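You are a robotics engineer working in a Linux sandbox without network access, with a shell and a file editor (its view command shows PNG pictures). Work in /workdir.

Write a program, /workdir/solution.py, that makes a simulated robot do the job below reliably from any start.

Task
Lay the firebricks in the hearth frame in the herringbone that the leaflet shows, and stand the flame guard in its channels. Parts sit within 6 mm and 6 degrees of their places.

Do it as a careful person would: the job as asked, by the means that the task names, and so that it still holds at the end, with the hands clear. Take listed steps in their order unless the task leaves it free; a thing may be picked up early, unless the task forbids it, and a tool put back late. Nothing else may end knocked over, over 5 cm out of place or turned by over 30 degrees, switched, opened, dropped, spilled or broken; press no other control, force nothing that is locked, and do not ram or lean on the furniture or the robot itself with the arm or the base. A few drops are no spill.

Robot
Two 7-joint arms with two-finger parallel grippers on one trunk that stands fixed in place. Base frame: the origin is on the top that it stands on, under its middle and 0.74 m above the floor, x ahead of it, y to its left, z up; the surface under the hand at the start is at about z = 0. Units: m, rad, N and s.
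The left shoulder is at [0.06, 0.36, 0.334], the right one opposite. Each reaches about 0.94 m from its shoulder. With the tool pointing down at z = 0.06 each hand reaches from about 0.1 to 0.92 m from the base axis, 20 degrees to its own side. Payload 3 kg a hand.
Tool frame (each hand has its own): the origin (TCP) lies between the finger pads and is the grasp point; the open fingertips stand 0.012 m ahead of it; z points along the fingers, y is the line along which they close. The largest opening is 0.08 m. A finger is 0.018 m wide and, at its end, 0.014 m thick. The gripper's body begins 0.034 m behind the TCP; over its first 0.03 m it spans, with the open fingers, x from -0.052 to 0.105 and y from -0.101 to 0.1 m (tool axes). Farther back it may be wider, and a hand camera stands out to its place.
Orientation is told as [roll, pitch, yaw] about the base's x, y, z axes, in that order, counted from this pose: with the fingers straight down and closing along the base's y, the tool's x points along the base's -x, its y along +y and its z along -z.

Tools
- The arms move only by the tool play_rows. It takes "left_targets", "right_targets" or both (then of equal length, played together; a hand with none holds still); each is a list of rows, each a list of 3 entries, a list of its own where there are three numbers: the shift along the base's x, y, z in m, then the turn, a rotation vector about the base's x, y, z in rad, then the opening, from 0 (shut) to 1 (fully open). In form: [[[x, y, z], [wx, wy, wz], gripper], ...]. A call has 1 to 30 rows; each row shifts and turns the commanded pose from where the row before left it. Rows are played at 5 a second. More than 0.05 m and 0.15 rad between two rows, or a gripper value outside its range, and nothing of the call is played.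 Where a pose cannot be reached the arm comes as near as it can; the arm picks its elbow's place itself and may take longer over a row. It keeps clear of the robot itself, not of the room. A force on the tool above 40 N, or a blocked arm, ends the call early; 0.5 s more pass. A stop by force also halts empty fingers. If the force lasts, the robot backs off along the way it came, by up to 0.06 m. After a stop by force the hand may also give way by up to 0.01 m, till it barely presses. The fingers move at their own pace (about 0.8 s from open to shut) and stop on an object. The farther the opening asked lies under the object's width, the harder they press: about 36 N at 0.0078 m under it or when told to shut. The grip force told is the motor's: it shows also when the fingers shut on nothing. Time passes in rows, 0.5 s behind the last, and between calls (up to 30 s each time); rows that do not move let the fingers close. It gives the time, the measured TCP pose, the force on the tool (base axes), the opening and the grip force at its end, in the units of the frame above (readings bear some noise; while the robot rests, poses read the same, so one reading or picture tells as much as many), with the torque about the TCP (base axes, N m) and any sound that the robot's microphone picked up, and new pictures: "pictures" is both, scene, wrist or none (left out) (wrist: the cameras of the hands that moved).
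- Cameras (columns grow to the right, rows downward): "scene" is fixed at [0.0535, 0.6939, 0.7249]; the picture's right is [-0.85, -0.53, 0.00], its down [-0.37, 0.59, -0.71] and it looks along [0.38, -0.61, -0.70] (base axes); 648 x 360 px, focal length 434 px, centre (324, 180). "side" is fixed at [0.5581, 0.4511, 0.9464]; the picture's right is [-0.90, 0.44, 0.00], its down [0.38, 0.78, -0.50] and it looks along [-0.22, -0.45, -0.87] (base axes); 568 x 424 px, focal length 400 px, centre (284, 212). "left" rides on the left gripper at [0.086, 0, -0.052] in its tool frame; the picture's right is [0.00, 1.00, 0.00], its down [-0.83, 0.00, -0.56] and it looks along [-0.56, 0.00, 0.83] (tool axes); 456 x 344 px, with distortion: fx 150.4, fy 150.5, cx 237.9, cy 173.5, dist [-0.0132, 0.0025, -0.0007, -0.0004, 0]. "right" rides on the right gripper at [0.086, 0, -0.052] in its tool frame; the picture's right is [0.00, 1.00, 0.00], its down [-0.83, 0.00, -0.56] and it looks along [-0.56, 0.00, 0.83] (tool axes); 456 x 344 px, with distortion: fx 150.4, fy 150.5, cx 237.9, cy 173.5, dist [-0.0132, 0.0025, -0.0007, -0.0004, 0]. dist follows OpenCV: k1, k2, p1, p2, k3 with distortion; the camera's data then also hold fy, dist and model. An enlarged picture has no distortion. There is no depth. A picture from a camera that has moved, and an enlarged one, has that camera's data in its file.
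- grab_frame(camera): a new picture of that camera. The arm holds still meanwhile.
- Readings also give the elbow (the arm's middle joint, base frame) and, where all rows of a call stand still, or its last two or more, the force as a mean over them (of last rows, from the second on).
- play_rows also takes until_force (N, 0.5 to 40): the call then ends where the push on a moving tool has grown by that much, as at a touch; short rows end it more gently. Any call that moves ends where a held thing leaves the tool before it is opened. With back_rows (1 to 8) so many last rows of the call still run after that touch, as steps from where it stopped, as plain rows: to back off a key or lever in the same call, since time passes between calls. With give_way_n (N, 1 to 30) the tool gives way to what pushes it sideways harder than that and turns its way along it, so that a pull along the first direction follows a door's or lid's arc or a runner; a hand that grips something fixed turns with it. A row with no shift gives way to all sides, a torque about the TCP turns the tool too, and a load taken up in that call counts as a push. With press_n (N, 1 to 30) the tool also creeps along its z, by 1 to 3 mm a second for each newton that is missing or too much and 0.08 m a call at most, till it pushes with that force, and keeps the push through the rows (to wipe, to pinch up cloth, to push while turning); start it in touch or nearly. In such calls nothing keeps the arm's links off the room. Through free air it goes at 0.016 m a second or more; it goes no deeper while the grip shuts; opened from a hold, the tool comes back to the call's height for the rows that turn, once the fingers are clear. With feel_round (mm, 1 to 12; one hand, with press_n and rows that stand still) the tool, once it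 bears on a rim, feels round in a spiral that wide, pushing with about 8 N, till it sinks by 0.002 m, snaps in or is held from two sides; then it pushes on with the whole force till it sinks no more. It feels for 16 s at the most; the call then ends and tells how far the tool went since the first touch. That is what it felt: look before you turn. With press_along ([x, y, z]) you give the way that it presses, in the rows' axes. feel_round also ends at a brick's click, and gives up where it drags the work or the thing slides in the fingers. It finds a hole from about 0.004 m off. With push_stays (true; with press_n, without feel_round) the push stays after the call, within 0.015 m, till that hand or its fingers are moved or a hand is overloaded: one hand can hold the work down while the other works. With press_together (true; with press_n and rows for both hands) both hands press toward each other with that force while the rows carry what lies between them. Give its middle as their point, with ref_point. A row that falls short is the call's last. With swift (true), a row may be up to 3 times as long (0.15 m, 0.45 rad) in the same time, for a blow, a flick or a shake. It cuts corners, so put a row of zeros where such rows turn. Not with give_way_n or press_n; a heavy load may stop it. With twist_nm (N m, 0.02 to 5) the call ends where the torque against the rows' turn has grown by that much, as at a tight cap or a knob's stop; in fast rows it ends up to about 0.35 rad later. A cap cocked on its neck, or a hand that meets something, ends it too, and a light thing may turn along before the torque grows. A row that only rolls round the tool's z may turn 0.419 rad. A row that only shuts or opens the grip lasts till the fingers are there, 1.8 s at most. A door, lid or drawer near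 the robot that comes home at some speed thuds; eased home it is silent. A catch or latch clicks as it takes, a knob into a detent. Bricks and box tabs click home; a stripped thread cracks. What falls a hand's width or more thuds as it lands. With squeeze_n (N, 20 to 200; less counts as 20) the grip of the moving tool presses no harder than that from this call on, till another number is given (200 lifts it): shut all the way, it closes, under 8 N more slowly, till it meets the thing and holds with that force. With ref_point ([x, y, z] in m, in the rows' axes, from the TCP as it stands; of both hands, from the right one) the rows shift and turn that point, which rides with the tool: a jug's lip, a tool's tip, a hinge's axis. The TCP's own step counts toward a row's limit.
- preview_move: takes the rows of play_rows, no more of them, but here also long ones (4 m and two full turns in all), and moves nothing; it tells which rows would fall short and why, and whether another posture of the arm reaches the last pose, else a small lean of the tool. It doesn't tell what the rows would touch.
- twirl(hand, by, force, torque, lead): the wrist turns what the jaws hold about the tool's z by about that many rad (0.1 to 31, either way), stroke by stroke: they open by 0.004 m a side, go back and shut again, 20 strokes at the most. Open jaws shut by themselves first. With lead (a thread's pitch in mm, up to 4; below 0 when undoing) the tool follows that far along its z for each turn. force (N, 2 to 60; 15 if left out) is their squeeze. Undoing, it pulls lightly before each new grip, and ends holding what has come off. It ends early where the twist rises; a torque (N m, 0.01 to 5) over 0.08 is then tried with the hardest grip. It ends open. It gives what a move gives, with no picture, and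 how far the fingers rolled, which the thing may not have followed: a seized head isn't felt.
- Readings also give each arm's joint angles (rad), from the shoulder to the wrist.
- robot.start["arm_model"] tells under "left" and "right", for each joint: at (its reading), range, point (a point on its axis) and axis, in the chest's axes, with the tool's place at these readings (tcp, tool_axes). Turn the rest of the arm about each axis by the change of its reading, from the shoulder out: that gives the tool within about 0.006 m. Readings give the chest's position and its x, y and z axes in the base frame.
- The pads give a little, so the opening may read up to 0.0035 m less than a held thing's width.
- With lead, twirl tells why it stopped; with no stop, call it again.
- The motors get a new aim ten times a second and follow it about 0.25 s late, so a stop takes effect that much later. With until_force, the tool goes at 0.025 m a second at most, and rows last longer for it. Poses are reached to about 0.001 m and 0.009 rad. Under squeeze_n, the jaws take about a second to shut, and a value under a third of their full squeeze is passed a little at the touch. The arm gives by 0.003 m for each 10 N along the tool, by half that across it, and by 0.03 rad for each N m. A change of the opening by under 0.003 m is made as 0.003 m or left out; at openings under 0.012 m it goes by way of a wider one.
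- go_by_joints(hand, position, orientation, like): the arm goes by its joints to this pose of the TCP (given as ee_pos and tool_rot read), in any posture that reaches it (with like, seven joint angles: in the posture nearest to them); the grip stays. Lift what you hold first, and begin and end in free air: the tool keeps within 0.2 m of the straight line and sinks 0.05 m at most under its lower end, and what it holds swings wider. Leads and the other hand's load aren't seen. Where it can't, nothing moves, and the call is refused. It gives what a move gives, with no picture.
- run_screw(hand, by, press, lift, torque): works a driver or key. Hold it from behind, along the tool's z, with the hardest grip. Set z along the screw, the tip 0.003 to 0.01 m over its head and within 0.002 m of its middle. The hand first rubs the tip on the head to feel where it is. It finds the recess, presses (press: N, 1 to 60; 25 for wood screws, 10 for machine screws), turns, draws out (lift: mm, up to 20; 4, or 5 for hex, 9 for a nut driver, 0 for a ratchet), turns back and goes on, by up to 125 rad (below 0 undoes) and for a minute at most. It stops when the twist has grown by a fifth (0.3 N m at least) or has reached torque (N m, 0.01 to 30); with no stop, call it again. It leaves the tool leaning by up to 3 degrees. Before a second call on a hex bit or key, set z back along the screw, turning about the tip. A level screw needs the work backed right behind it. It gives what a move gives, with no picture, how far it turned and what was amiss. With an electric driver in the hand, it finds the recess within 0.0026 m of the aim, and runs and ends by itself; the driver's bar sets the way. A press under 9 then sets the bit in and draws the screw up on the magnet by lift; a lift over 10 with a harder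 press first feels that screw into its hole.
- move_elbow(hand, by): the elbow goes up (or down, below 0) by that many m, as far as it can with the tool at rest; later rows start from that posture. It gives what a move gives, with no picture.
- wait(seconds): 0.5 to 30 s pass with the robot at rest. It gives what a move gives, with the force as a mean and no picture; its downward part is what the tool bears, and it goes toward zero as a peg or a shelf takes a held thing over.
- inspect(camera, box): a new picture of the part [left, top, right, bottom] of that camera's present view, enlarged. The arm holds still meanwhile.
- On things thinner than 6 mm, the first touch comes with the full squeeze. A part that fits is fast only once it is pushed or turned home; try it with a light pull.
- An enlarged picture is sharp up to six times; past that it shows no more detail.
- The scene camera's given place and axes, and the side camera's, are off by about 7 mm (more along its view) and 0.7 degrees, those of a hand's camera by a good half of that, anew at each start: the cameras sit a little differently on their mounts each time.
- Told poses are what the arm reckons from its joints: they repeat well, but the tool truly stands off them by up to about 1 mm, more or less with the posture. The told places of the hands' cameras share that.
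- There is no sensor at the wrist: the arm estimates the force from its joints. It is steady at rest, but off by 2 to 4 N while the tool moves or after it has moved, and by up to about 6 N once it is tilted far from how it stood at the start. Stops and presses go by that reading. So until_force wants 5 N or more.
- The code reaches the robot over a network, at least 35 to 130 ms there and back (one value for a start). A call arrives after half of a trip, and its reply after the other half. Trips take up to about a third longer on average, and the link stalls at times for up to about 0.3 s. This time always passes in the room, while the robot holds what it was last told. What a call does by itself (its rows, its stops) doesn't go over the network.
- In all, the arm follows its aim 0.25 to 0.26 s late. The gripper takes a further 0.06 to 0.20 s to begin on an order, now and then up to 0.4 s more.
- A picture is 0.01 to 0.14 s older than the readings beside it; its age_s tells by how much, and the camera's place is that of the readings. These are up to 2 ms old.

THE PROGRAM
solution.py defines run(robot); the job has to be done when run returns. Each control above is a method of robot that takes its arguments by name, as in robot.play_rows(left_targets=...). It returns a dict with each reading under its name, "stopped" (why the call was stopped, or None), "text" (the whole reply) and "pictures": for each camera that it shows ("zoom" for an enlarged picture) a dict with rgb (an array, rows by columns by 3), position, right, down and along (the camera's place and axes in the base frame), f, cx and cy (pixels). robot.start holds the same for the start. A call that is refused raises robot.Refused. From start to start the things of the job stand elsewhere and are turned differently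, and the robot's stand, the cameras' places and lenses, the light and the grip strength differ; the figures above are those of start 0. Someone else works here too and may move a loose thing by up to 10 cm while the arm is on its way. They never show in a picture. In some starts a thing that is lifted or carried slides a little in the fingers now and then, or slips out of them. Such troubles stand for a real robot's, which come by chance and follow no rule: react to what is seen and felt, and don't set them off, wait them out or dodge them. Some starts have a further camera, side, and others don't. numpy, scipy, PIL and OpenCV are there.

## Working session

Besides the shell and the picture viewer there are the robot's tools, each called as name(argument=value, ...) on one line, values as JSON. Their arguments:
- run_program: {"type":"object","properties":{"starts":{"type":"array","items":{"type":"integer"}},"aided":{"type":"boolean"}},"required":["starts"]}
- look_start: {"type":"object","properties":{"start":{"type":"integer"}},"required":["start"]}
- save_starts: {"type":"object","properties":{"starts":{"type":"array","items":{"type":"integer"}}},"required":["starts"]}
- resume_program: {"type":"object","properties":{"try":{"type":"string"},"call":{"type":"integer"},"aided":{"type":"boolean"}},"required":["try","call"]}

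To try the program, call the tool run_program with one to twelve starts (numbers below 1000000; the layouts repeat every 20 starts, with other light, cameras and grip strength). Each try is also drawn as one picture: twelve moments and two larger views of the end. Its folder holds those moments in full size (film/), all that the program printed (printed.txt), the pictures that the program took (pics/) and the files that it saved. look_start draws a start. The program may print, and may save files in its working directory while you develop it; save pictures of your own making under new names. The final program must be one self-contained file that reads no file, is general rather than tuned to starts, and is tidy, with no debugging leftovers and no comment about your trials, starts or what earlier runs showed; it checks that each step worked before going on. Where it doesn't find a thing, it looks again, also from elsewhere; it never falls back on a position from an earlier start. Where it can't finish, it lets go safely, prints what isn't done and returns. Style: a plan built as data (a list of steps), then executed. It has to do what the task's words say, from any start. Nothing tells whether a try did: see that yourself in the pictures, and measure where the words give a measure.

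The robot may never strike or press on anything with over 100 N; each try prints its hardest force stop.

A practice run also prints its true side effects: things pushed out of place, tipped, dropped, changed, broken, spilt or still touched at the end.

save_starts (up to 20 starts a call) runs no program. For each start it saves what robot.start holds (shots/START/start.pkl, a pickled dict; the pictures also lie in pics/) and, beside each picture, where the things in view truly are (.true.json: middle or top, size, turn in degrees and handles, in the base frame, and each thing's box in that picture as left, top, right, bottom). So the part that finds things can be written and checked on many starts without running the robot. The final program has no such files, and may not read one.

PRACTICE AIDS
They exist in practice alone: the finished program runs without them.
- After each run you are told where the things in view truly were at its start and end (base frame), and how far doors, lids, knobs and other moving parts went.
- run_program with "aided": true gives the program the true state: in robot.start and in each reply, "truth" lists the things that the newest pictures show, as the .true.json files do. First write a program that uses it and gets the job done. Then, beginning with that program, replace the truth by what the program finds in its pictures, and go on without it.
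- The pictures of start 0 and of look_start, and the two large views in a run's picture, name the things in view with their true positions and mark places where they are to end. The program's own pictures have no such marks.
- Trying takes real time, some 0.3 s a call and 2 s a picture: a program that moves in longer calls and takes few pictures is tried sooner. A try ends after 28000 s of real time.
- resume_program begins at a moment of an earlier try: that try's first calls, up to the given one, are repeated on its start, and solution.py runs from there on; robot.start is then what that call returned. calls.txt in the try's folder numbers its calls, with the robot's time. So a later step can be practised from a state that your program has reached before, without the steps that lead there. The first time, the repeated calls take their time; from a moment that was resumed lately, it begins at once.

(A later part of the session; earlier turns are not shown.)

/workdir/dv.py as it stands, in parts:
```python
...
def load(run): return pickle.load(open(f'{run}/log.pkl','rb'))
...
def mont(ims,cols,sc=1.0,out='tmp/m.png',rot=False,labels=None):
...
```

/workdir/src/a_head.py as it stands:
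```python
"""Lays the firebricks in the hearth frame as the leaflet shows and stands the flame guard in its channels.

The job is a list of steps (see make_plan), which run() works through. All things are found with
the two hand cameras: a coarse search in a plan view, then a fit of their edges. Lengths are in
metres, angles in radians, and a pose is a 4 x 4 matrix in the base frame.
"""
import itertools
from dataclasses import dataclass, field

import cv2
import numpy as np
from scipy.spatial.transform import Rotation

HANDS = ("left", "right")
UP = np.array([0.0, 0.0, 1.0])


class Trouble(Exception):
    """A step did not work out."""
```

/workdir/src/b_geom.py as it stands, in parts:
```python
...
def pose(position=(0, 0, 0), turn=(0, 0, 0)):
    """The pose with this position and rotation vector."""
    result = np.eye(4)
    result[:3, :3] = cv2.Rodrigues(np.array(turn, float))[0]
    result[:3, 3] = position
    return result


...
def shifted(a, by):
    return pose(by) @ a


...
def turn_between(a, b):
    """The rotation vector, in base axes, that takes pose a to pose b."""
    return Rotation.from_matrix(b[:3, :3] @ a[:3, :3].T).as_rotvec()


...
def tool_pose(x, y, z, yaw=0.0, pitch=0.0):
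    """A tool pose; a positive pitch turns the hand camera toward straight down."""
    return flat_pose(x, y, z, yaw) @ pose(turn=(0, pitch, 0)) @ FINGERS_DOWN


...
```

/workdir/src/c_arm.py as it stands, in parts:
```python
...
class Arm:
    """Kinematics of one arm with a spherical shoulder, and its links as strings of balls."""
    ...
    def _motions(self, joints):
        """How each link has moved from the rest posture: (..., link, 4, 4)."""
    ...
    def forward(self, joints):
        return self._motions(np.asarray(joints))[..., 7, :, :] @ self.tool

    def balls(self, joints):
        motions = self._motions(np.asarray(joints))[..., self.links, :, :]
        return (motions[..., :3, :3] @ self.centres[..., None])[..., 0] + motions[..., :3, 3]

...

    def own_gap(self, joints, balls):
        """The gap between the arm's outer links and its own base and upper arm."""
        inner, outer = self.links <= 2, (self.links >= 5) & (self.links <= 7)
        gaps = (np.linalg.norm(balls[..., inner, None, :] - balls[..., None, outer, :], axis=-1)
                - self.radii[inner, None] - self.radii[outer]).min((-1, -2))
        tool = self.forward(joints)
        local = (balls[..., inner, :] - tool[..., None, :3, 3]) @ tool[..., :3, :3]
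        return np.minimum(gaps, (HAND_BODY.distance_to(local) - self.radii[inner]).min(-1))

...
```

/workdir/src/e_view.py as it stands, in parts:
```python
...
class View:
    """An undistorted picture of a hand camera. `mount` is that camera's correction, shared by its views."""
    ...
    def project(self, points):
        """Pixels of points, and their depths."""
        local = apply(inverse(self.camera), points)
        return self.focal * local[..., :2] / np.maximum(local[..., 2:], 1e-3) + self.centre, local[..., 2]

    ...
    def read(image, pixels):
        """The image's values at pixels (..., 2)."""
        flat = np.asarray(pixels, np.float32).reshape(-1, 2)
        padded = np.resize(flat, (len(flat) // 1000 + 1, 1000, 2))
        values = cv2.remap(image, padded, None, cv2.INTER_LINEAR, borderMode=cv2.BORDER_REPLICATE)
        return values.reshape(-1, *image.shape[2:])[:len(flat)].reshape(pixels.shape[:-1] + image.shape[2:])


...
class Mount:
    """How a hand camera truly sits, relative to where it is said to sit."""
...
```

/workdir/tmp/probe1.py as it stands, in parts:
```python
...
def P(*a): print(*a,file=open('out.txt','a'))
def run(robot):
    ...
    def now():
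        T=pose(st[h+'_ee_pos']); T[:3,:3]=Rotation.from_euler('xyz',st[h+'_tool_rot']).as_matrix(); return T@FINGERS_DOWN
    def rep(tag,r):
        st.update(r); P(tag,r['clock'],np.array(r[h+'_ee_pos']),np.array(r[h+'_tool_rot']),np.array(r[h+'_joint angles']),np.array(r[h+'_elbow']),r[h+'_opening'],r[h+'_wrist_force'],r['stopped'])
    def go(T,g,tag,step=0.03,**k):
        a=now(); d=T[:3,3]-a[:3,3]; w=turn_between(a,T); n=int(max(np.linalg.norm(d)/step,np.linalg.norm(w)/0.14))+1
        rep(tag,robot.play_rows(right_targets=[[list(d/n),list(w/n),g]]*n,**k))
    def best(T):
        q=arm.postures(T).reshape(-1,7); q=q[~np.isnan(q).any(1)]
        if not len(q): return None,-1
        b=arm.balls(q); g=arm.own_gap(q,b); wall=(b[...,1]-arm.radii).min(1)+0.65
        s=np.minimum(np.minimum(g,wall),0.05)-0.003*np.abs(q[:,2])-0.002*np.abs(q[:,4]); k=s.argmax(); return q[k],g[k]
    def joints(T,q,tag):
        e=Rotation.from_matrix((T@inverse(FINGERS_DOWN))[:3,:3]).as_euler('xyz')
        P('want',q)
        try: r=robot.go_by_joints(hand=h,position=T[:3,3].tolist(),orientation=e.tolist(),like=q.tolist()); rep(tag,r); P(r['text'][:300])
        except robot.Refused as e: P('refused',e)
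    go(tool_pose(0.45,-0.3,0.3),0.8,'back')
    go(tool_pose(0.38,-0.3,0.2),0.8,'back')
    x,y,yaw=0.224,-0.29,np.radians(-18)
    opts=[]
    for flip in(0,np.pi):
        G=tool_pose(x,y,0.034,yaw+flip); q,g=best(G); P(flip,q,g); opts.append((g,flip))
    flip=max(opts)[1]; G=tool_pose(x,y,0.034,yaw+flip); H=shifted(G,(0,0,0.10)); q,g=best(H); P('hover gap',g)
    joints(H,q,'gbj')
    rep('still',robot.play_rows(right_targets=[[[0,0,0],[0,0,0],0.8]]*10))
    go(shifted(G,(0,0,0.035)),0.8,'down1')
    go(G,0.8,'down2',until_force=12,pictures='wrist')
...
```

```bash
cd /workdir; cut -c1-330 runs/008_start0/out.txt
```

```text
back 1.6 [ 0.449 -0.299  0.3  ] [ 0.    -0.004  0.   ] [ 0.098 -0.435  0.054  2.604  0.026  0.967  0.134] [ 0.001 -0.361  0.655] 0.0639 [-0.9, 0.5, 0.9] None
back 3.1 [ 0.381 -0.301  0.2  ] [ 0.    -0.002 -0.002] [ 0.12  -0.468  0.075  2.925  0.052  0.681  0.148] [-0.009 -0.362  0.653] 0.0639 [0.7, -1.0, -0.8] None
0 [ 0.759  0.216 -0.004  2.927  2.368  0.001 -1.299] 0.022747454607051285
3.141592653589793 [ 0.027  0.214  0.017  2.931 -2.354  0.005 -0.43 ] 0.029341452931218703
hover gap 0.01117550466538774
want [ 1.317 -0.228 -0.755  2.895  2.77  -0.441  1.228]
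gbj 7.6 [ 0.224 -0.29   0.134] [0.    0.    2.822] [ 1.283 -0.22  -0.73   2.894  2.791 -0.438  1.204] [ 0.11  -0.384  0.656] 0.0639 [0.2, -1.0, -0.3] None
clock: 7.6
left_ee_pos: [0.5916, 0.2121, 0.2717]
left_tool_rot: [0.0, 0.0, 0.0]
left_wrist_force: [0.3, -0.5, 0.4]
left_torque: [0.0, 0.06, 0.02]
left_opening: 0.0801
left_gripper_force: 0.0
left_joint angles: [0.187, 0.079, 0.086, 2.135, -0.007, 0.929, 0.278]
left_elbow: [0.164, 0.333, 0.643]
right
still 10.2 [ 0.224 -0.29   0.134] [0.    0.    2.824] [ 1.283 -0.222 -0.733  2.894  2.791 -0.438  1.201] [ 0.11  -0.385  0.656] 0.0639 [0.1, -1.0, -0.2] None
down1 11.1 [ 0.224 -0.29   0.111] [0.    0.    2.824] [ 1.41  -0.113 -0.897  2.883  2.878 -0.34   1.084] [ 0.126 -0.355  0.654] 0.0639 [0.4, -1.7, 0.6] None
down2 11.9 [ 0.224 -0.29   0.112] [ 0.    -0.002  2.824] [ 1.41  -0.113 -0.897  2.883  2.876 -0.34   1.084] [ 0.126 -0.355  0.654] 0.0639 [0.2, -1.6, 0.8] None
fix 12.7 [ 0.224 -0.29   0.112] [0.    0.    2.824] [ 1.41  -0.113 -0.897  2.883  2.876 -0.34   1.084] [ 0.126 -0.355  0.654] 0.0639 [0.4, -1.5, 0.6] None
close 13.9 [ 0.224 -0.29   0.111] [0.    0.    2.831] [ 1.414 -0.113 -0.899  2.883  2.876 -0.34   1.077] [ 0.126 -0.355  0.654] 0.0 [0.3, -1.6, 0.8] None
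lift 14.7 [ 0.224 -0.29   0.111] [ 0.    -0.002  2.831] [ 1.414 -0.113 -0.899  2.883  2.876 -0.34   1.077] [ 0.126 -0.355  0.654] 0.0 [0.3, -1.7, 0.6] None
carry 15.6 [ 0.224 -0.29   0.111] [ 0.    -0.002  2.831] [ 1.414 -0.113 -0.899  2.883  2.876 -0.34   1.077] [ 0.126 -0.355  0.654] 0.0 [0.3, -1.6, 0.9] None
carry 16.4 [ 0.224 -0.29   0.111] [ 0.    -0.002  2.831] [ 1.414 -0.113 -0.899  2.883  2.876 -0.34   1.077] [ 0.126 -0.355  0.654] 0.0 [0.3, -1.7, 0.9] None
carry 17.1 [ 0.224 -0.29   0.111] [ 0.    -0.002  2.831] [ 1.414 -0.113 -0.899  2.883  2.876 -0.34   1.077] [ 0.126 -0.355  0.654] 0.0 [0.1, -1.5, 0.8] None
carry 17.9 [ 0.224 -0.29   0.111] [ 0.    -0.002  2.831] [ 1.414 -0.113 -0.899  2.883  2.876 -0.34   1.077] [ 0.126 -0.355  0.654] 0.0 [0.3, -1.6, 0.8] None
turn 18.7 [ 0.224 -0.29   0.111] [ 0.    -0.002  2.831] [ 1.414 -0.113 -0.899  2.883  2.876 -0.34   1.077] [ 0.126 -0.355  0.654] 0.0 [0.1, -1.7, 0.6] None
turn 19.4 [ 0.224 -0.29   0.111] [ 0.    -0.002  2.831] [ 1.414 -0.113 -0.899  2.883  2.876 -0.34   1.077] [ 0.126 -0.355  0.654] 0.0 [0.1, -1.7, 0.8] None
lower 20.2 [ 0.224 -0.29   0.111] [ 0.    -0.002  2.831] [ 1.414 -0.113 -0.899  2.883  2.876 -0.34   1.077] [ 0.126 -0.355  0.654] 0.0 [0.2, -1.6, 0.9] None
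fix 21.0 [ 0.224 -0.29   0.111] [ 0.    -0.002  2.831] [ 1.414 -0.113 -0.899  2.883  2.876 -0.34   1.077] [ 0.126 -0.355  0.654] 0.0 [0.1, -1.6, 0.8] None
fix 21.8 [ 0.224 -0.29   0.111] [ 0.    -0.002  2.831] [ 1.414 -0.113 -0.899  2.883  2.876 -0.34   1.077] [ 0.126 -0.355  0.654] 0.0 [0.1, -1.6, 0.8] None
target [ 0.294 -0.054  0.038] 3.327433388230814
open 23.1 [ 0.224 -0.29   0.111] [0.    0.    2.831] [ 1.414 -0.113 -0.901  2.883  2.876 -0.34   1.077] [ 0.126 -0.355  0.654] 0.0571 [0.1, -1.6, 0.8] None
up 23.8 [ 0.224 -0.29   0.111] [ 0.    -0.002  2.831] [ 1.414 -0.113 -0.901  2.883  2.876 -0.34   1.077] [ 0.126 -0.355  0.654] 0.0571 [0.2, -1.6, 0.9] None
[{'name': 'hearth frame', 'centre': [0.294, -0.054, 0.015], 'size': [0.259, 0.227, 0.03], 'yaw': -101.0, 'tilt': 0, 'foot_top_z': [0.0, 0.03]}, {'name': 'firebrick hearth leaflet', 'centre': [0.646, -0.067, 0.133], 'size': [0.42, 0.193, 0.265], 'yaw': -91.0, 'tilt': 0, 'foot_top_z': [0.0, 0.265]}]
up 25.6 [ 0.267 -0.144  0.152] [-0.009  0.009 -3.14 ] [ 2.861 -0.208 -1.941  2.508  2.779 -0.574  1.216] [ 0.172 -0.312  0.637] 0.0571 [0.1, -0.5, -0.8] None
want [ 0.212 -0.466 -0.032  2.926 -0.023  0.681  0.201]
gbj2 30.7 [ 0.38 -0.3   0.2 ] [ 0.005 -0.002  0.002] [ 0.211 -0.468 -0.033  2.927 -0.016  0.679  0.194] [-0.007 -0.377  0.653] 0.0571 [0.4, -1.4, -0.1] None
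clock: 30.7
left_ee_pos: [0.5916, 0.2121, 0.2717]
left_tool_rot: [0.0, 0.0, 0.0]
left_wrist_force: [0.2, -0.1, 0.7]
left_torque: [0.09, 0.03, -0.02]
left_opening: 0.0801
left_gripper_force: 0.1
left_joint angles: [0.187, 0.079, 0.086, 2.135, -0.007, 0.929, 0.278]
left_elbow: [0.164, 0.333, 0.643]
ri
```

View /workdir/runs/008_start0/film.png

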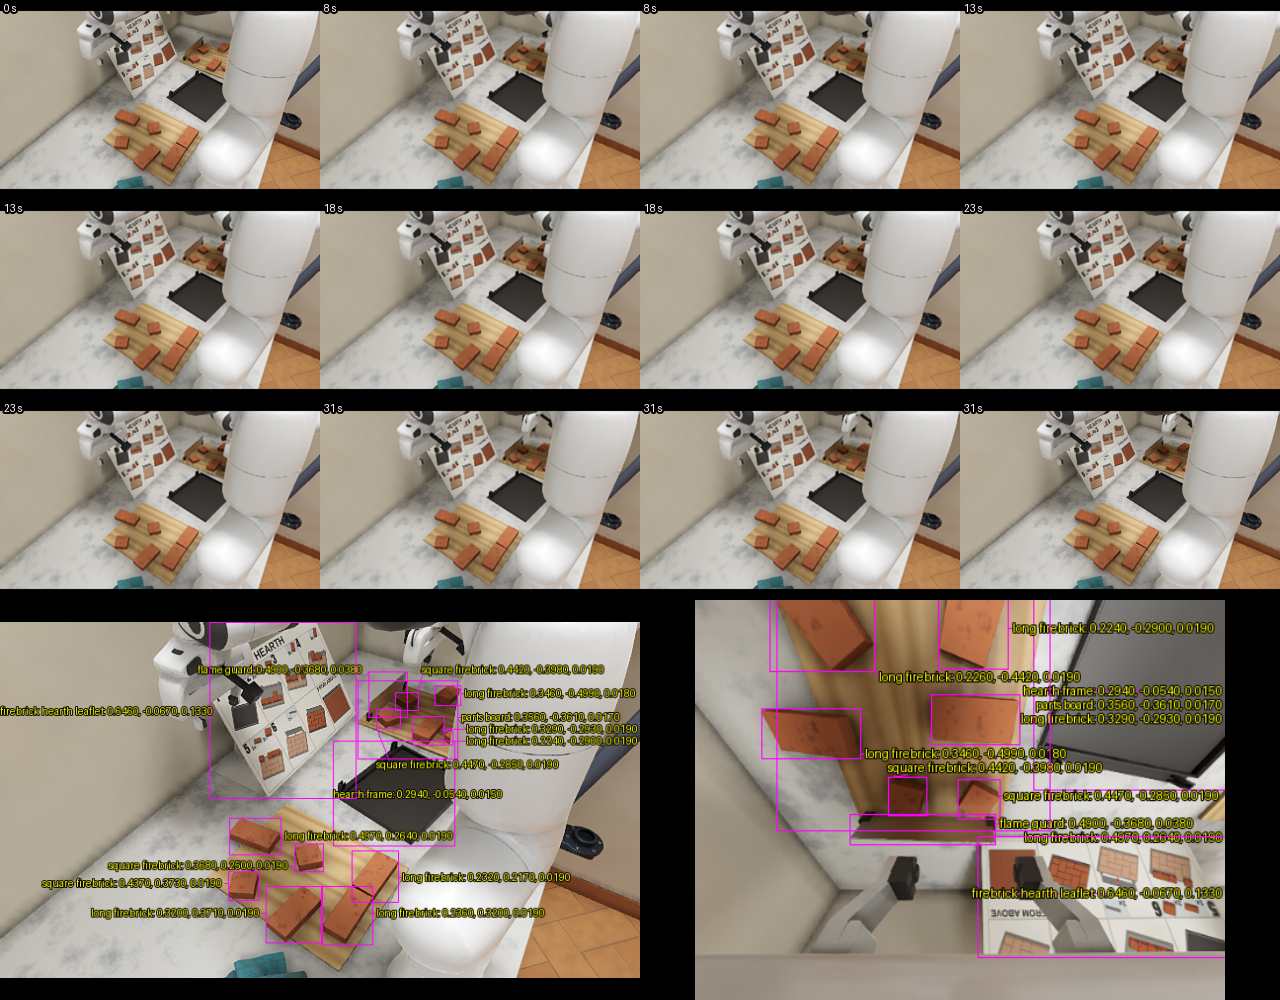

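```bash
cd /workdir; python - <<'E'
s=open('tmp/probe1.py').read()
s=s.replace("r[h+'_wrist_force'],r['stopped'])","r[h+'_wrist_force'],r['stopped'],'|',' '.join(l for l in r['text'].split('\\n') if not l.startswith(('left_','right_','clock','chest')))[:260])")
s=s.replace("; P(r['text'][:300])","")
i=s.index("    x,y,yaw=0.224")
s=s[:i]+'''
    for x,y,yaw,dz in [(0.224,-0.29,np.radians(-18),0.10),(0.226+0.02,-0.442,np.radians(28),0.04),(0.28,-0.33,0.3,0.04),(0.30,-0.40,1.5,0.04)]:
        opts=[]
        for flip in(0,np.pi):
            G=tool_pose(x,y,0.06,yaw+flip); q,g=best(G); P(flip,q,g); opts.append((g,flip))
        flip=max(opts)[1]; G=tool_pose(x,y,0.06,yaw+flip); H=shifted(G,(0,0,dz)); q,g=best(H); P('hover gap',g)
        if q is None: continue
        go(shifted(now(),(0,0,0.001)),0.8,'pre')
        joints(H,q,'gbj')
        P(robot.preview_move(right_targets=[[[0,0,-dz],[0,0,0],0.8]])['text'][:300])
        go(G,0.8,'down1'); qq=np.array(st[h+'_joint angles']); P('gap',arm.own_gap(qq,arm.balls(qq)))
        go(H,0.8,'up'); a=now()
        for t in (0.25,0.5,0.75,1):
            go(shifted(a,t*(np.array([0.33,-0.05,0.1])-a[:3,3])),0.8,'carry'); qq=np.array(st[h+'_joint angles']); P('gap',arm.own_gap(qq,arm.balls(qq)))
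        T=tool_pose(0.38,-0.3,0.2); joints(T,best(T)[0],'gbj2')
'''
open('tmp/probe2.py','w').write(s)
E
cat src/a_head.py src/b_geom.py src/c_arm.py tmp/probe2.py > solution.py
```

```text
(no output)
```

run_program(starts=[0], aided=true)

```text
start 0: the program ran to its end; ended at 53 s after 32 calls; force stops 0; side effects: none; picture: runs/009_start0/film.png
truly, at the start (base frame, m): hearth frame middle [0.294, -0.054, 0.015], turned -101.0 degrees; long firebrick middle [0.346, -0.499, 0.018], turned 86.0 degrees; square firebrick middle [0.442, -0.398, 0.019], turned 72.0 degrees; long firebrick middle [0.329, -0.293, 0.019], turned -93.0 degrees; square firebrick middle [0.447, -0.285, 0.019], turned -30.0 degrees; long firebrick middle [0.226, -0.442, 0.019], turned 28.0 degrees; long firebrick middle [0.224, -0.29, 0.019], turned -18.0 degrees; long firebrick middle [0.32, 0.371, 0.019], turned 82.0 degrees; long firebrick middle [0.497, 0.264, 0.019], turned -173.0 degrees; long firebrick middle [0.232, 0.217, 0.019], turned -93.0 degrees; square firebrick middle [0.368, 0.25, 0.019], turned -135.0 degrees; square firebrick middle [0.437, 0.373, 0.019], turned -152.0 degrees; long firebrick middle [0.236, 0.32, 0.019], turned -91.0 degrees; flame guard middle [0.49, -0.368, 0.038], turned -93.0 degrees; firebrick hearth leaflet middle [0.646, -0.067, 0.133], turned -91.0 degrees; parts board middle [0.351, 0.277, 0.004], turned -93.0 degrees
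truly, at the end (base frame, m): hearth frame middle [0.294, -0.054, 0.015], turned -101.0 degrees; long firebrick middle [0.346, -0.499, 0.018], turned 86.0 degrees; square firebrick middle [0.442, -0.398, 0.019], turned 72.0 degrees; long firebrick middle [0.329, -0.293, 0.019], turned -93.0 degrees; square firebrick middle [0.447, -0.285, 0.019], turned -30.0 degrees; long firebrick middle [0.226, -0.442, 0.019], turned 28.0 degrees; long firebrick middle [0.224, -0.29, 0.019], turned -18.0 degrees; long firebrick middle [0.32, 0.371, 0.019], turned 82.0 degrees; long firebrick middle [0.497, 0.264, 0.019], turned -173.0 degrees; long firebrick middle [0.232, 0.217, 0.019], turned -93.0 degrees; square firebrick middle [0.368, 0.25, 0.019], turned -135.0 degrees; square firebrick middle [0.437, 0.373, 0.019], turned -152.0 degrees; long firebrick middle [0.236, 0.32, 0.019], turned -91.0 degrees; flame guard middle [0.49, -0.368, 0.038], turned -93.0 degrees; parts board middle [0.356, -0.361, 0.017], turned -93.0 degrees; firebrick hearth leaflet middle [0.646, -0.067, 0.133], turned -91.0 degrees
```

```bash
cd /workdir; sed -E 's/\[ ?-?0\.[0-9]* +-?0\.[0-9]* +0\.[0-9]* *\] 0\.06[0-9]* \[[^]]*\]//' runs/009_start0/out.txt | cut -c1-300
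```

```text
back 1.6 [ 0.449 -0.3    0.3  ] [ 0.    -0.005  0.   ] [ 0.098 -0.435  0.054  2.606  0.026  0.965  0.133]  None | right joints allow a turn about the tool's z of: [2.793, -4.538]
back 3.1 [ 0.381 -0.301  0.201] [ 0.    -0.002 -0.002] [ 0.12  -0.468  0.073  2.925  0.052  0.682  0.148]  None | right joints allow a turn about the tool's z of: [2.618, -4.538]
0 [ 0.201  0.145  0.354  2.867  2.792 -0.147 -1.93 ] 0.022759074735921023
3.141592653589793 [ 0.195  0.145  0.366  2.869  2.781 -0.147  1.228] 0.02951052179040456
hover gap -1
0 [-0.627  0.187  0.339  2.789  2.8   -0.186 -3.588] 0.035589276603802844
3.141592653589793 [-0.634  0.187  0.351  2.791  2.789 -0.186 -0.43 ] 0.03558936678483929
hover gap 0.02017408513119067
pre 3.9 [ 0.381 -0.3    0.202] [0. 0. 0.] [ 0.12  -0.471  0.073  2.923  0.052  0.688  0.148]  None | right joints allow a turn about the tool's z of: [2.618, -4.538]
want [-1.651  0.116  1.367  2.811  2.781 -0.326 -0.43 ]
gbj 8.4 [ 0.246 -0.442  0.1  ] [ 0.    -0.003 -2.653] [-1.628  0.106  1.34   2.808  2.805 -0.328 -0.457]  None | 
every row is in reach
down1 9.5 [ 0.246 -0.442  0.059] [-0.002 -0.003 -2.655] [-0.93   0.199  0.799  2.876  2.304 -0.192  0.202]  None | right joints allow a turn about the tool's z of: [2.443, -1.745]
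gap 0.03578698276097181
up 10.6 [ 0.246 -0.442  0.101] [ 0.002  0.003 -2.651] [-1.691  0.113  1.403  2.813  2.789 -0.325 -0.442]  None | right joints allow a turn about the tool's z of: [2.618, -4.189]
carry 12.0 [ 0.267 -0.344  0.101] [ 0.002  0.004 -2.655] [-1.26   0.175  1.524  2.827  2.608 -0.347  0.283]  None | right joints allow a turn about the tool's z of: [2.094, -4.538]
gap 0.019818244046899185
carry 13.4 [ 0.288 -0.246  0.1  ] [ 0.002  0.003 -2.648] [-0.532  0.272  1.182  2.693  2.48  -0.421  0.761]  None | right joints allow a turn about the tool's z of: [1.745, -4.712]
gap 0.0798502844083353
carry 14.8 [ 0.309 -0.148  0.1  ] [ 0.002  0.004 -2.649] [-0.124  0.445  1.016  2.466  2.375 -0.562  1.035]  None | right joints allow a turn about the tool's z of: [1.396, -4.712]
gap 0.15945962933453556
carry 16.1 [ 0.328 -0.063  0.099] [ 0.002  0.014 -2.648] [ 0.59   0.452  0.323  2.143  2.869 -0.571  0.616]  None | right hand out of reach, approached as far as the arm can: row 4 (row 4: joint 5, 6 at its end (1 is at the shoulder); short by 0.014 m and 0.017 rad) right joints allow a turn about t
gap 0.21494536956021093
want [ 0.212 -0.466 -0.032  2.926 -0.023  0.681  0.201]
gbj2 20.8 [ 0.381 -0.3    0.2  ] [ 0.     0.    -0.004] [ 0.202 -0.464 -0.021  2.925 -0.014  0.681  0.199]  None | 
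0 [-0.118  0.22   0.386  2.737  2.749 -0.216 -2.798] 0.03298595534997148
3.141592653589793 [-0.086  0.219  0.337  2.732  2.798 -0.215  0.28 ] 0.0926383948293615
hover gap 0.05082503330002202
pre 21.5 [ 0.381 -0.3    0.201] [ 0.     0.    -0.004] [ 0.202 -0.466 -0.021  2.923 -0.014  0.684  0.199]  None | right joints allow a turn about the tool's z of: [2.618, -4.538]
want [-0.816  0.133  1.069  2.751  2.792 -0.346  0.28 ]
gbj 26.1 [ 0.28 -0.33  0.1 ] [ 0.     0.002 -2.843] [-0.798  0.126  1.047  2.751  2.812 -0.342  0.258]  None | 
every row is in reach
down1 27.1 [ 0.28  -0.329  0.059] [-0.004  0.001 -2.843] [-0.333  0.232  0.695  2.793  2.428 -0.222  0.752]  None | right joints allow a turn about the tool's z of: [1.745, -5.061]
gap 0.08783970149262221
up 28.2 [ 0.28  -0.331  0.101] [ 0.005 -0.005 -2.836] [-0.813  0.134  1.072  2.751  2.777 -0.353  0.295]  None | right joints allow a turn about the tool's z of: [1.745, -4.712]
carry 29.4 [ 0.292 -0.26   0.101] [ 0.003 -0.007 -2.838] [-0.433  0.216  0.983  2.663  2.663 -0.405  0.682]  None | right joints allow a turn about the tool's z of: [1.571, -4.887]
gap 0.08820843631908784
carry 30.5 [ 0.305 -0.191  0.1  ] [ 0.005 -0.007 -2.839] [-0.134  0.328  0.89   2.525  2.566 -0.48   0.951]  None | right joints allow a turn about the tool's z of: [1.396, -4.887]
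gap 0.138824047632423
carry 31.7 [ 0.318 -0.121  0.101] [ 0.012  0.002 -2.831] [ 0.077  0.449  0.84   2.356  2.485 -0.579  1.129]  None | right joints allow a turn about the tool's z of: [1.222, -4.712]
gap 0.19353698138086978
carry 32.9 [ 0.326 -0.071  0.099] [-0.003 -0.002 -2.84 ] [ 0.539  0.447  0.36   2.162  2.864 -0.574  0.799]  None | right hand out of reach, approached as far as the arm can: row 3 (row 3: joint 5, 6 at its end (1 is at the shoulder); short by 0.022 m and 0.0 rad) right joints allow a turn about the
gap 0.21400497116198142
want [ 0.212 -0.466 -0.032  2.926 -0.023  0.681  0.201]
gbj2 37.5 [ 0.38  -0.299  0.2  ] [ 0.002 -0.004  0.002] [ 0.201 -0.468 -0.017  2.929 -0.01   0.677  0.192]  None | 
0 [-0.412  0.257  0.36   2.667  2.772 -0.25   1.938] 0.0643688948424599
3.141592653589793 [-0.403  0.256  0.348  2.666  2.785 -0.249 -1.22 ] 0.0643687569432423
hover gap 0.06767165415402142
pre 38.3 [ 0.38  -0.299  0.201] [ 0.002 -0.004  0.   ] [ 0.201 -0.469 -0.017  2.927 -0.009  0.681  0.192]  None | right joints allow a turn about the tool's z of: [2.618, -4.538]
want [-0.95   0.171  0.901  2.686  2.766 -0.373  1.938]
gbj 42.8 [ 0.3 -0.4  0.1] [0.    0.005 1.498] [-0.888  0.159  0.836  2.684  2.796 -0.37   1.911]  None | 
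every row is in reach
down1 43.9 [ 0.3   -0.4    0.059] [ 0.001 -0.004  1.501] [-0.513  0.267  0.492  2.681  2.644 -0.257  2.087]  None | right joints allow a turn about the tool's z of: [0.175, -6.283]
gap 0.06460334476956255
up 44.8 [ 0.3 -0.4  0.1] [0.002 0.    1.503] [-0.785  0.148  0.709  2.677  2.868 -0.365  1.812]  None | right joints allow a turn about the tool's z of: [0.175, -6.283]
carry 46.0 [ 0.306 -0.338  0.1  ] [ 0.002 -0.002  1.503] [-0.548  0.159  0.724  2.665  2.854 -0.372  2.079]  None | right hand out of reach, approached as far as the arm can: row 3 (row 3: joint 5, 7 at its end (1 is at the shoulder); short by 0.025 m and 0.0 rad) right joints allow a turn about the
gap 0.07028432361796534
carry 46.8 [ 0.306 -0.336  0.1  ] [ 0.002 -0.002  1.503] [-0.539  0.161  0.724  2.663  2.852 -0.372  2.089]  None | right hand out of reach, approached as far as the arm can: row 1 (row 1: joint 5, 7 at its end (1 is at the shoulder); short by 0.026 m and 0.0 rad) right joints allow a turn about the
gap 0.0709600383801491
carry 47.5 [ 0.307 -0.334  0.1  ] [ 0.    -0.014  1.512] [-0.562  0.164  0.737  2.66   2.873 -0.368  2.051]  None | right hand out of reach, approached as far as the arm can: row 1 (row 1: joint 5, 7 at its end (1 is at the shoulder); short by 0.026 m and 0.0 rad) right joints allow a turn about the
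gap 0.0718194741623585
carry 48.3 [ 0.308 -0.333  0.1  ] [ 0.    -0.014  1.512] [-0.555  0.164  0.737  2.658  2.871 -0.37   2.058]  None | right hand out of reach, approached as far as the arm can: row 1 (row 1: joint 5, 7 at its end (1 is at the shoulder); short by 0.027 m and 0.0 rad) right joints allow a turn about the
gap 0.07260114313940162
want [ 0.212 -0.466 -0.032  2.926 -0.023  0.681  0.201]
gbj2 53.0 [ 0.38 -0.3   0.2 ] [ 0.003 -0.002 -0.002] [ 0.197 -0.469 -0.016  2.93  -0.009  0.677  0.192]  None | 
```

```bash
cd /workdir; python - <<'E'
s=open('src/c_arm.py').read()
s=s.replace('''    def own_gap(self''','''    def track(self, joints, poses, margin=0.05):
        """The postures in which the arm would follow the poses with the least motion; None where a joint ends."""
        postures = []
        for target in poses:
            for _ in range(12):
                motions = self._motions(joints)
                tool = motions[7] @ self.tool
                miss = np.r_[target[:3, 3] - tool[:3, 3], 0.3 * turn_between(tool, target)]
                if np.linalg.norm(miss) < 0.0005:
                    break
                axes = (motions[:7, :3, :3] @ self.axes[..., None])[..., 0]
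                points = (motions[:7, :3, :3] @ self.points[..., None])[..., 0] + motions[:7, :3, 3]
                effect = np.c_[np.cross(axes, tool[:3, 3] - points), 0.3 * axes].T
                for _ in range(2):
                    step = effect.T @ np.linalg.solve(effect @ effect.T + 2e-5 * np.eye(6), miss)
                    step *= min(1.0, 0.25 / np.abs(step).max())
                    effect[:, (joints + step < self.low + margin) | (joints + step > self.high - margin)] = 0
                joints = joints + step
            else:
                return None
            postures.append(joints)
        return np.array(postures)

    def own_gap(self''')
open('src/c_arm.py','w').write(s)
E
cat > tmp/t15.py <<'E'
import pickle,time
for f in ('a_head','b_geom','c_arm'): exec(open(f'src/{f}.py').read())
np.set_printoptions(precision=3,suppress=True,linewidth=200)
st=pickle.load(open('shots/0/start.pkl','rb')); arm=Arm(st['arm_model']['right'],pose(st['chest position']))
print(arm.low,arm.high)
def tr(q,d,q2):
    q=np.array(q); T=arm.forward(q); n=int(np.linalg.norm(d)/0.02)+1; t=time.time(); r=arm.track(q,[shifted(T,np.array(d)*k/n) for k in range(1,n+1)],0.02); print(None if r is None else r[-1],np.array(q2),round(time.time()-t,4))
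tr([-1.628,0.106,1.34,2.808,2.805,-0.328,-0.457],(0,0,-0.04),[-0.93,0.199,0.799,2.876,2.304,-0.192,0.202])
tr([-1.691,0.113,1.403,2.813,2.789,-0.325,-0.442],(0.021,0.098,0),[-1.26,0.175,1.524,2.827,2.608,-0.347,0.283])
tr([-1.26,0.175,1.524,2.827,2.608,-0.347,0.283],(0.021,0.098,0),[-0.532,0.272,1.182,2.693,2.48,-0.421,0.761])
tr([-0.798,0.126,1.047,2.751,2.812,-0.342,0.258],(0,0,-0.04),[-0.333,0.232,0.695,2.793,2.428,-0.222,0.752])
tr([-0.888,0.159,0.836,2.684,2.796,-0.37,1.911],(0,0,-0.04),[-0.513,0.267,0.492,2.681,2.644,-0.257,2.087])
tr([-0.785,0.148,0.709,2.677,2.868,-0.365,1.812],(0.007,0.087,0),[0])
tr([1.283,-0.222,-0.733,2.894,2.791,-0.438,1.201],(0,0,-0.023),[1.41,-0.113,-0.897,2.883,2.878,-0.34,1.084])
tr([1.283,-0.222,-0.733,2.894,2.791,-0.438,1.201],(0,0,-0.06),[0])
tr([0.084,0.04,0.047,2.168,-0.003,0.932,0.133],(0.45-.5963,-.3+.2894,0.3-.277),[0.098,-0.435,0.054,2.606,0.026,0.965,0.133])
E
python tmp/t15.py; grep -h "_ee_pos\|->" runs/006_start0/out.txt | cut -c1-200 | head -14
```

```text
[-2.862 -1.728 -2.862  0.105 -2.862 -0.576 -3.648] [2.862 1.728 2.862 3.037 2.862 3.124 2.077]
[-0.955  0.194  0.824  2.876  2.315 -0.198  0.189] [-0.93   0.199  0.799  2.876  2.304 -0.192  0.202] 0.0031
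[-1.126  0.116  1.332  2.801  2.783 -0.33   0.057] [-1.26   0.175  1.524  2.827  2.608 -0.347  0.283] 0.0057
[-0.546  0.267  1.195  2.693  2.497 -0.422  0.751] [-0.532  0.272  1.182  2.693  2.48  -0.421  0.761] 0.0055
[-0.337  0.228  0.703  2.795  2.421 -0.223  0.762] [-0.333  0.232  0.695  2.793  2.428 -0.222  0.752] 0.0028
[-0.429  0.255  0.4    2.676  2.713 -0.251  2.022] [-0.513  0.267  0.492  2.681  2.644 -0.257  2.087] 0.0027
None [0] 0.0076
[ 1.499 -0.128 -0.967  2.889  2.828 -0.342  1.151] [ 1.41  -0.113 -0.897  2.883  2.878 -0.34   1.084] 0.0018
[ 2.646 -0.129 -1.998  2.918  2.538 -0.205  1.558] [0] 0.0044
[ 0.099 -0.432  0.052  2.601  0.026  0.971  0.132] [ 0.098 -0.435  0.054  2.606  0.026  0.965  0.133] 0.0068
right [ 0.45 -0.42  0.3 ] [0 0 0] -> [0.4497, -0.4196, 0.2998] [0.0, -0.002, 0.0] None 1.8 [-0.047, -0.435, -0.101, 2.602, -0.051, 0.97, -0.11] [-0.9, 0.9, 0.9] 0.0801
left [0.45 0.2  0.3 ] [0 0 0] -> [0.4501, 0.2001, 0.3002] [0.0, -0.002, 0.0] None 3.3 [0.244, -0.346, 0.14, 2.522, 0.058, 0.962, 0.344] [1.3, 2.6, -0.7] 0.0801
left [ 0.42 -0.04  0.2 ] [0.   0.45 0.  ] -> [0.42, -0.0404, 0.2002] [0.003, 0.452, 0.002] None 5.5 [0.431, 0.335, 0.333, 1.972, 0.213, 1.194, 0.654] [0.3, 1.2, 0.7] 0.0801
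left [0.36 0.   0.12] [0.  0.3 0. ] -> [0.36, 0.0007, 0.1206] [-0.006, 0.302, 0.0] None 7.2 [0.468, 0.244, 0.346, 2.36, 0.201, 0.766, 0.653] [1.0, 0.8, -0.1] 0.0801
left [ 0.4  -0.12  0.12] [ 0.   0.3 -0.8] -> [0.4002, -0.1199, 0.1194] [0.004, 0.296, -0.801] None 9.4 [0.607, 0.59, 0.375, 1.81, -0.185, 1.082, 0.264] [-0.2, 1.1, -0.3] 0.0801
left [0.36 0.   0.12] [0.  0.3 0.8] -> [0.3594, 0.0004, 0.1193] [-0.005, 0.302, 0.798] None 12.8 [0.501, 0.182, 0.328, 2.496, 0.515, 0.51, 1.166] [0.2, 1.9, -0.8] 0.0801
left [0.43 0.02 0.1 ] [0.  0.6 0. ] -> [0.4302, 0.0201, 0.0996] [0.002, 0.601, 0.001] None 15.3 [0.349, 0.513, 0.295, 2.007, 0.222, 1.143, 0.501] [-0.3, 0.9, 0.8] 0.0801
left [ 0.42 -0.17  0.1 ] [0.  0.6 0. ] -> [0.4199, -0.1708, 0.1004] [0.004, 0.601, 0.003] None 17.4 [0.59, 0.845, 0.344, 1.457, 0.202, 1.278, 0.78] [-0.9, 0.1, 1.1] 0.0801
left [ 0.38 -0.04  0.06] [0 0 0] -> [0.38, -0.0396, 0.0604] [-0.004, -0.002, 0.0] None 19.4 [0.759, 0.414, 0.12, 2.342, -0.126, 0.389, 0.984] [0.4, 0.5, -0.9] 0.0801
left [ 0.294 -0.054  0.05 ] [0 0 0] -> [0.2936, -0.0541, 0.0493] [0.002, -0.002, -0.006] None 21.0 [0.911, 0.38, 0.122, 2.456, -0.155, 0.312, 1.168] [1.4, 2.5, -0.5] 0.0
left [ 0.294 -0.054  0.003] [0 0 0] -> [0.2942, -0.0545, 0.0164] [0.002, 0.0, 0.004] stopped in row 13 (left hand): the force on the tool changed by as much as was asked; the commanded pose now lies o
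left_ee_pos: [0.2942, -0.0545, 0.0164]
right_ee_pos: [0.4497, -0.4196, 0.2997]
left [ 0.294 -0.054  0.05 ] [0 0 0] -> [0.2931, -0.0532, 0.05] [0.001, -0.002, -0.005] None 25.3 [0.911, 0.377, 0.122, 2.459, -0.154, 0.311, 1.164] [0.2, 0.5, -0.9] 0.0
```

```bash
cd /workdir; cat > tmp/t16.py <<'E'
import sys; sys.path.insert(0,'.')
from dv import *
for f in ('a_head','b_geom','c_arm','e_view'): exec(open(f'src/{f}.py').read())
ims=[];lab=[]
X,Y=np.meshgrid(np.arange(0.30,-0.15,-0.002),np.arange(0.25,-0.35,-0.002),indexing='ij')
for s,c in [(0,'side'),(1,'scene'),(4,'scene'),(6,'scene'),(9,'scene'),(13,'scene'),(18,'scene'),(17,'scene')]+[(s,'side') for s in range(1,20)]:
    p=pickle.load(open(f'shots/{s}/start.pkl','rb'))['pictures']
    if c not in p or len(ims)>=12: continue
    w=View(p[c],Mount(),np.eye(4),0.08); u,d=w.project(np.dstack([X,Y,0*X])); im=np.ascontiguousarray(w.read(w.rgb,u))
    for y in (0.1,0,-0.1,-0.2): im[::6,int((0.25-y)/0.002)]=(255,0,0)
    for x in (0,0.1,0.2): im[int((0.3-x)/0.002),::6]=(255,0,0)
    ims.append(im); lab.append(f'{s} {c}')
mont(ims,4,1,labels=lab)
E
python tmp/t16.py
```

```text
(no output)
```

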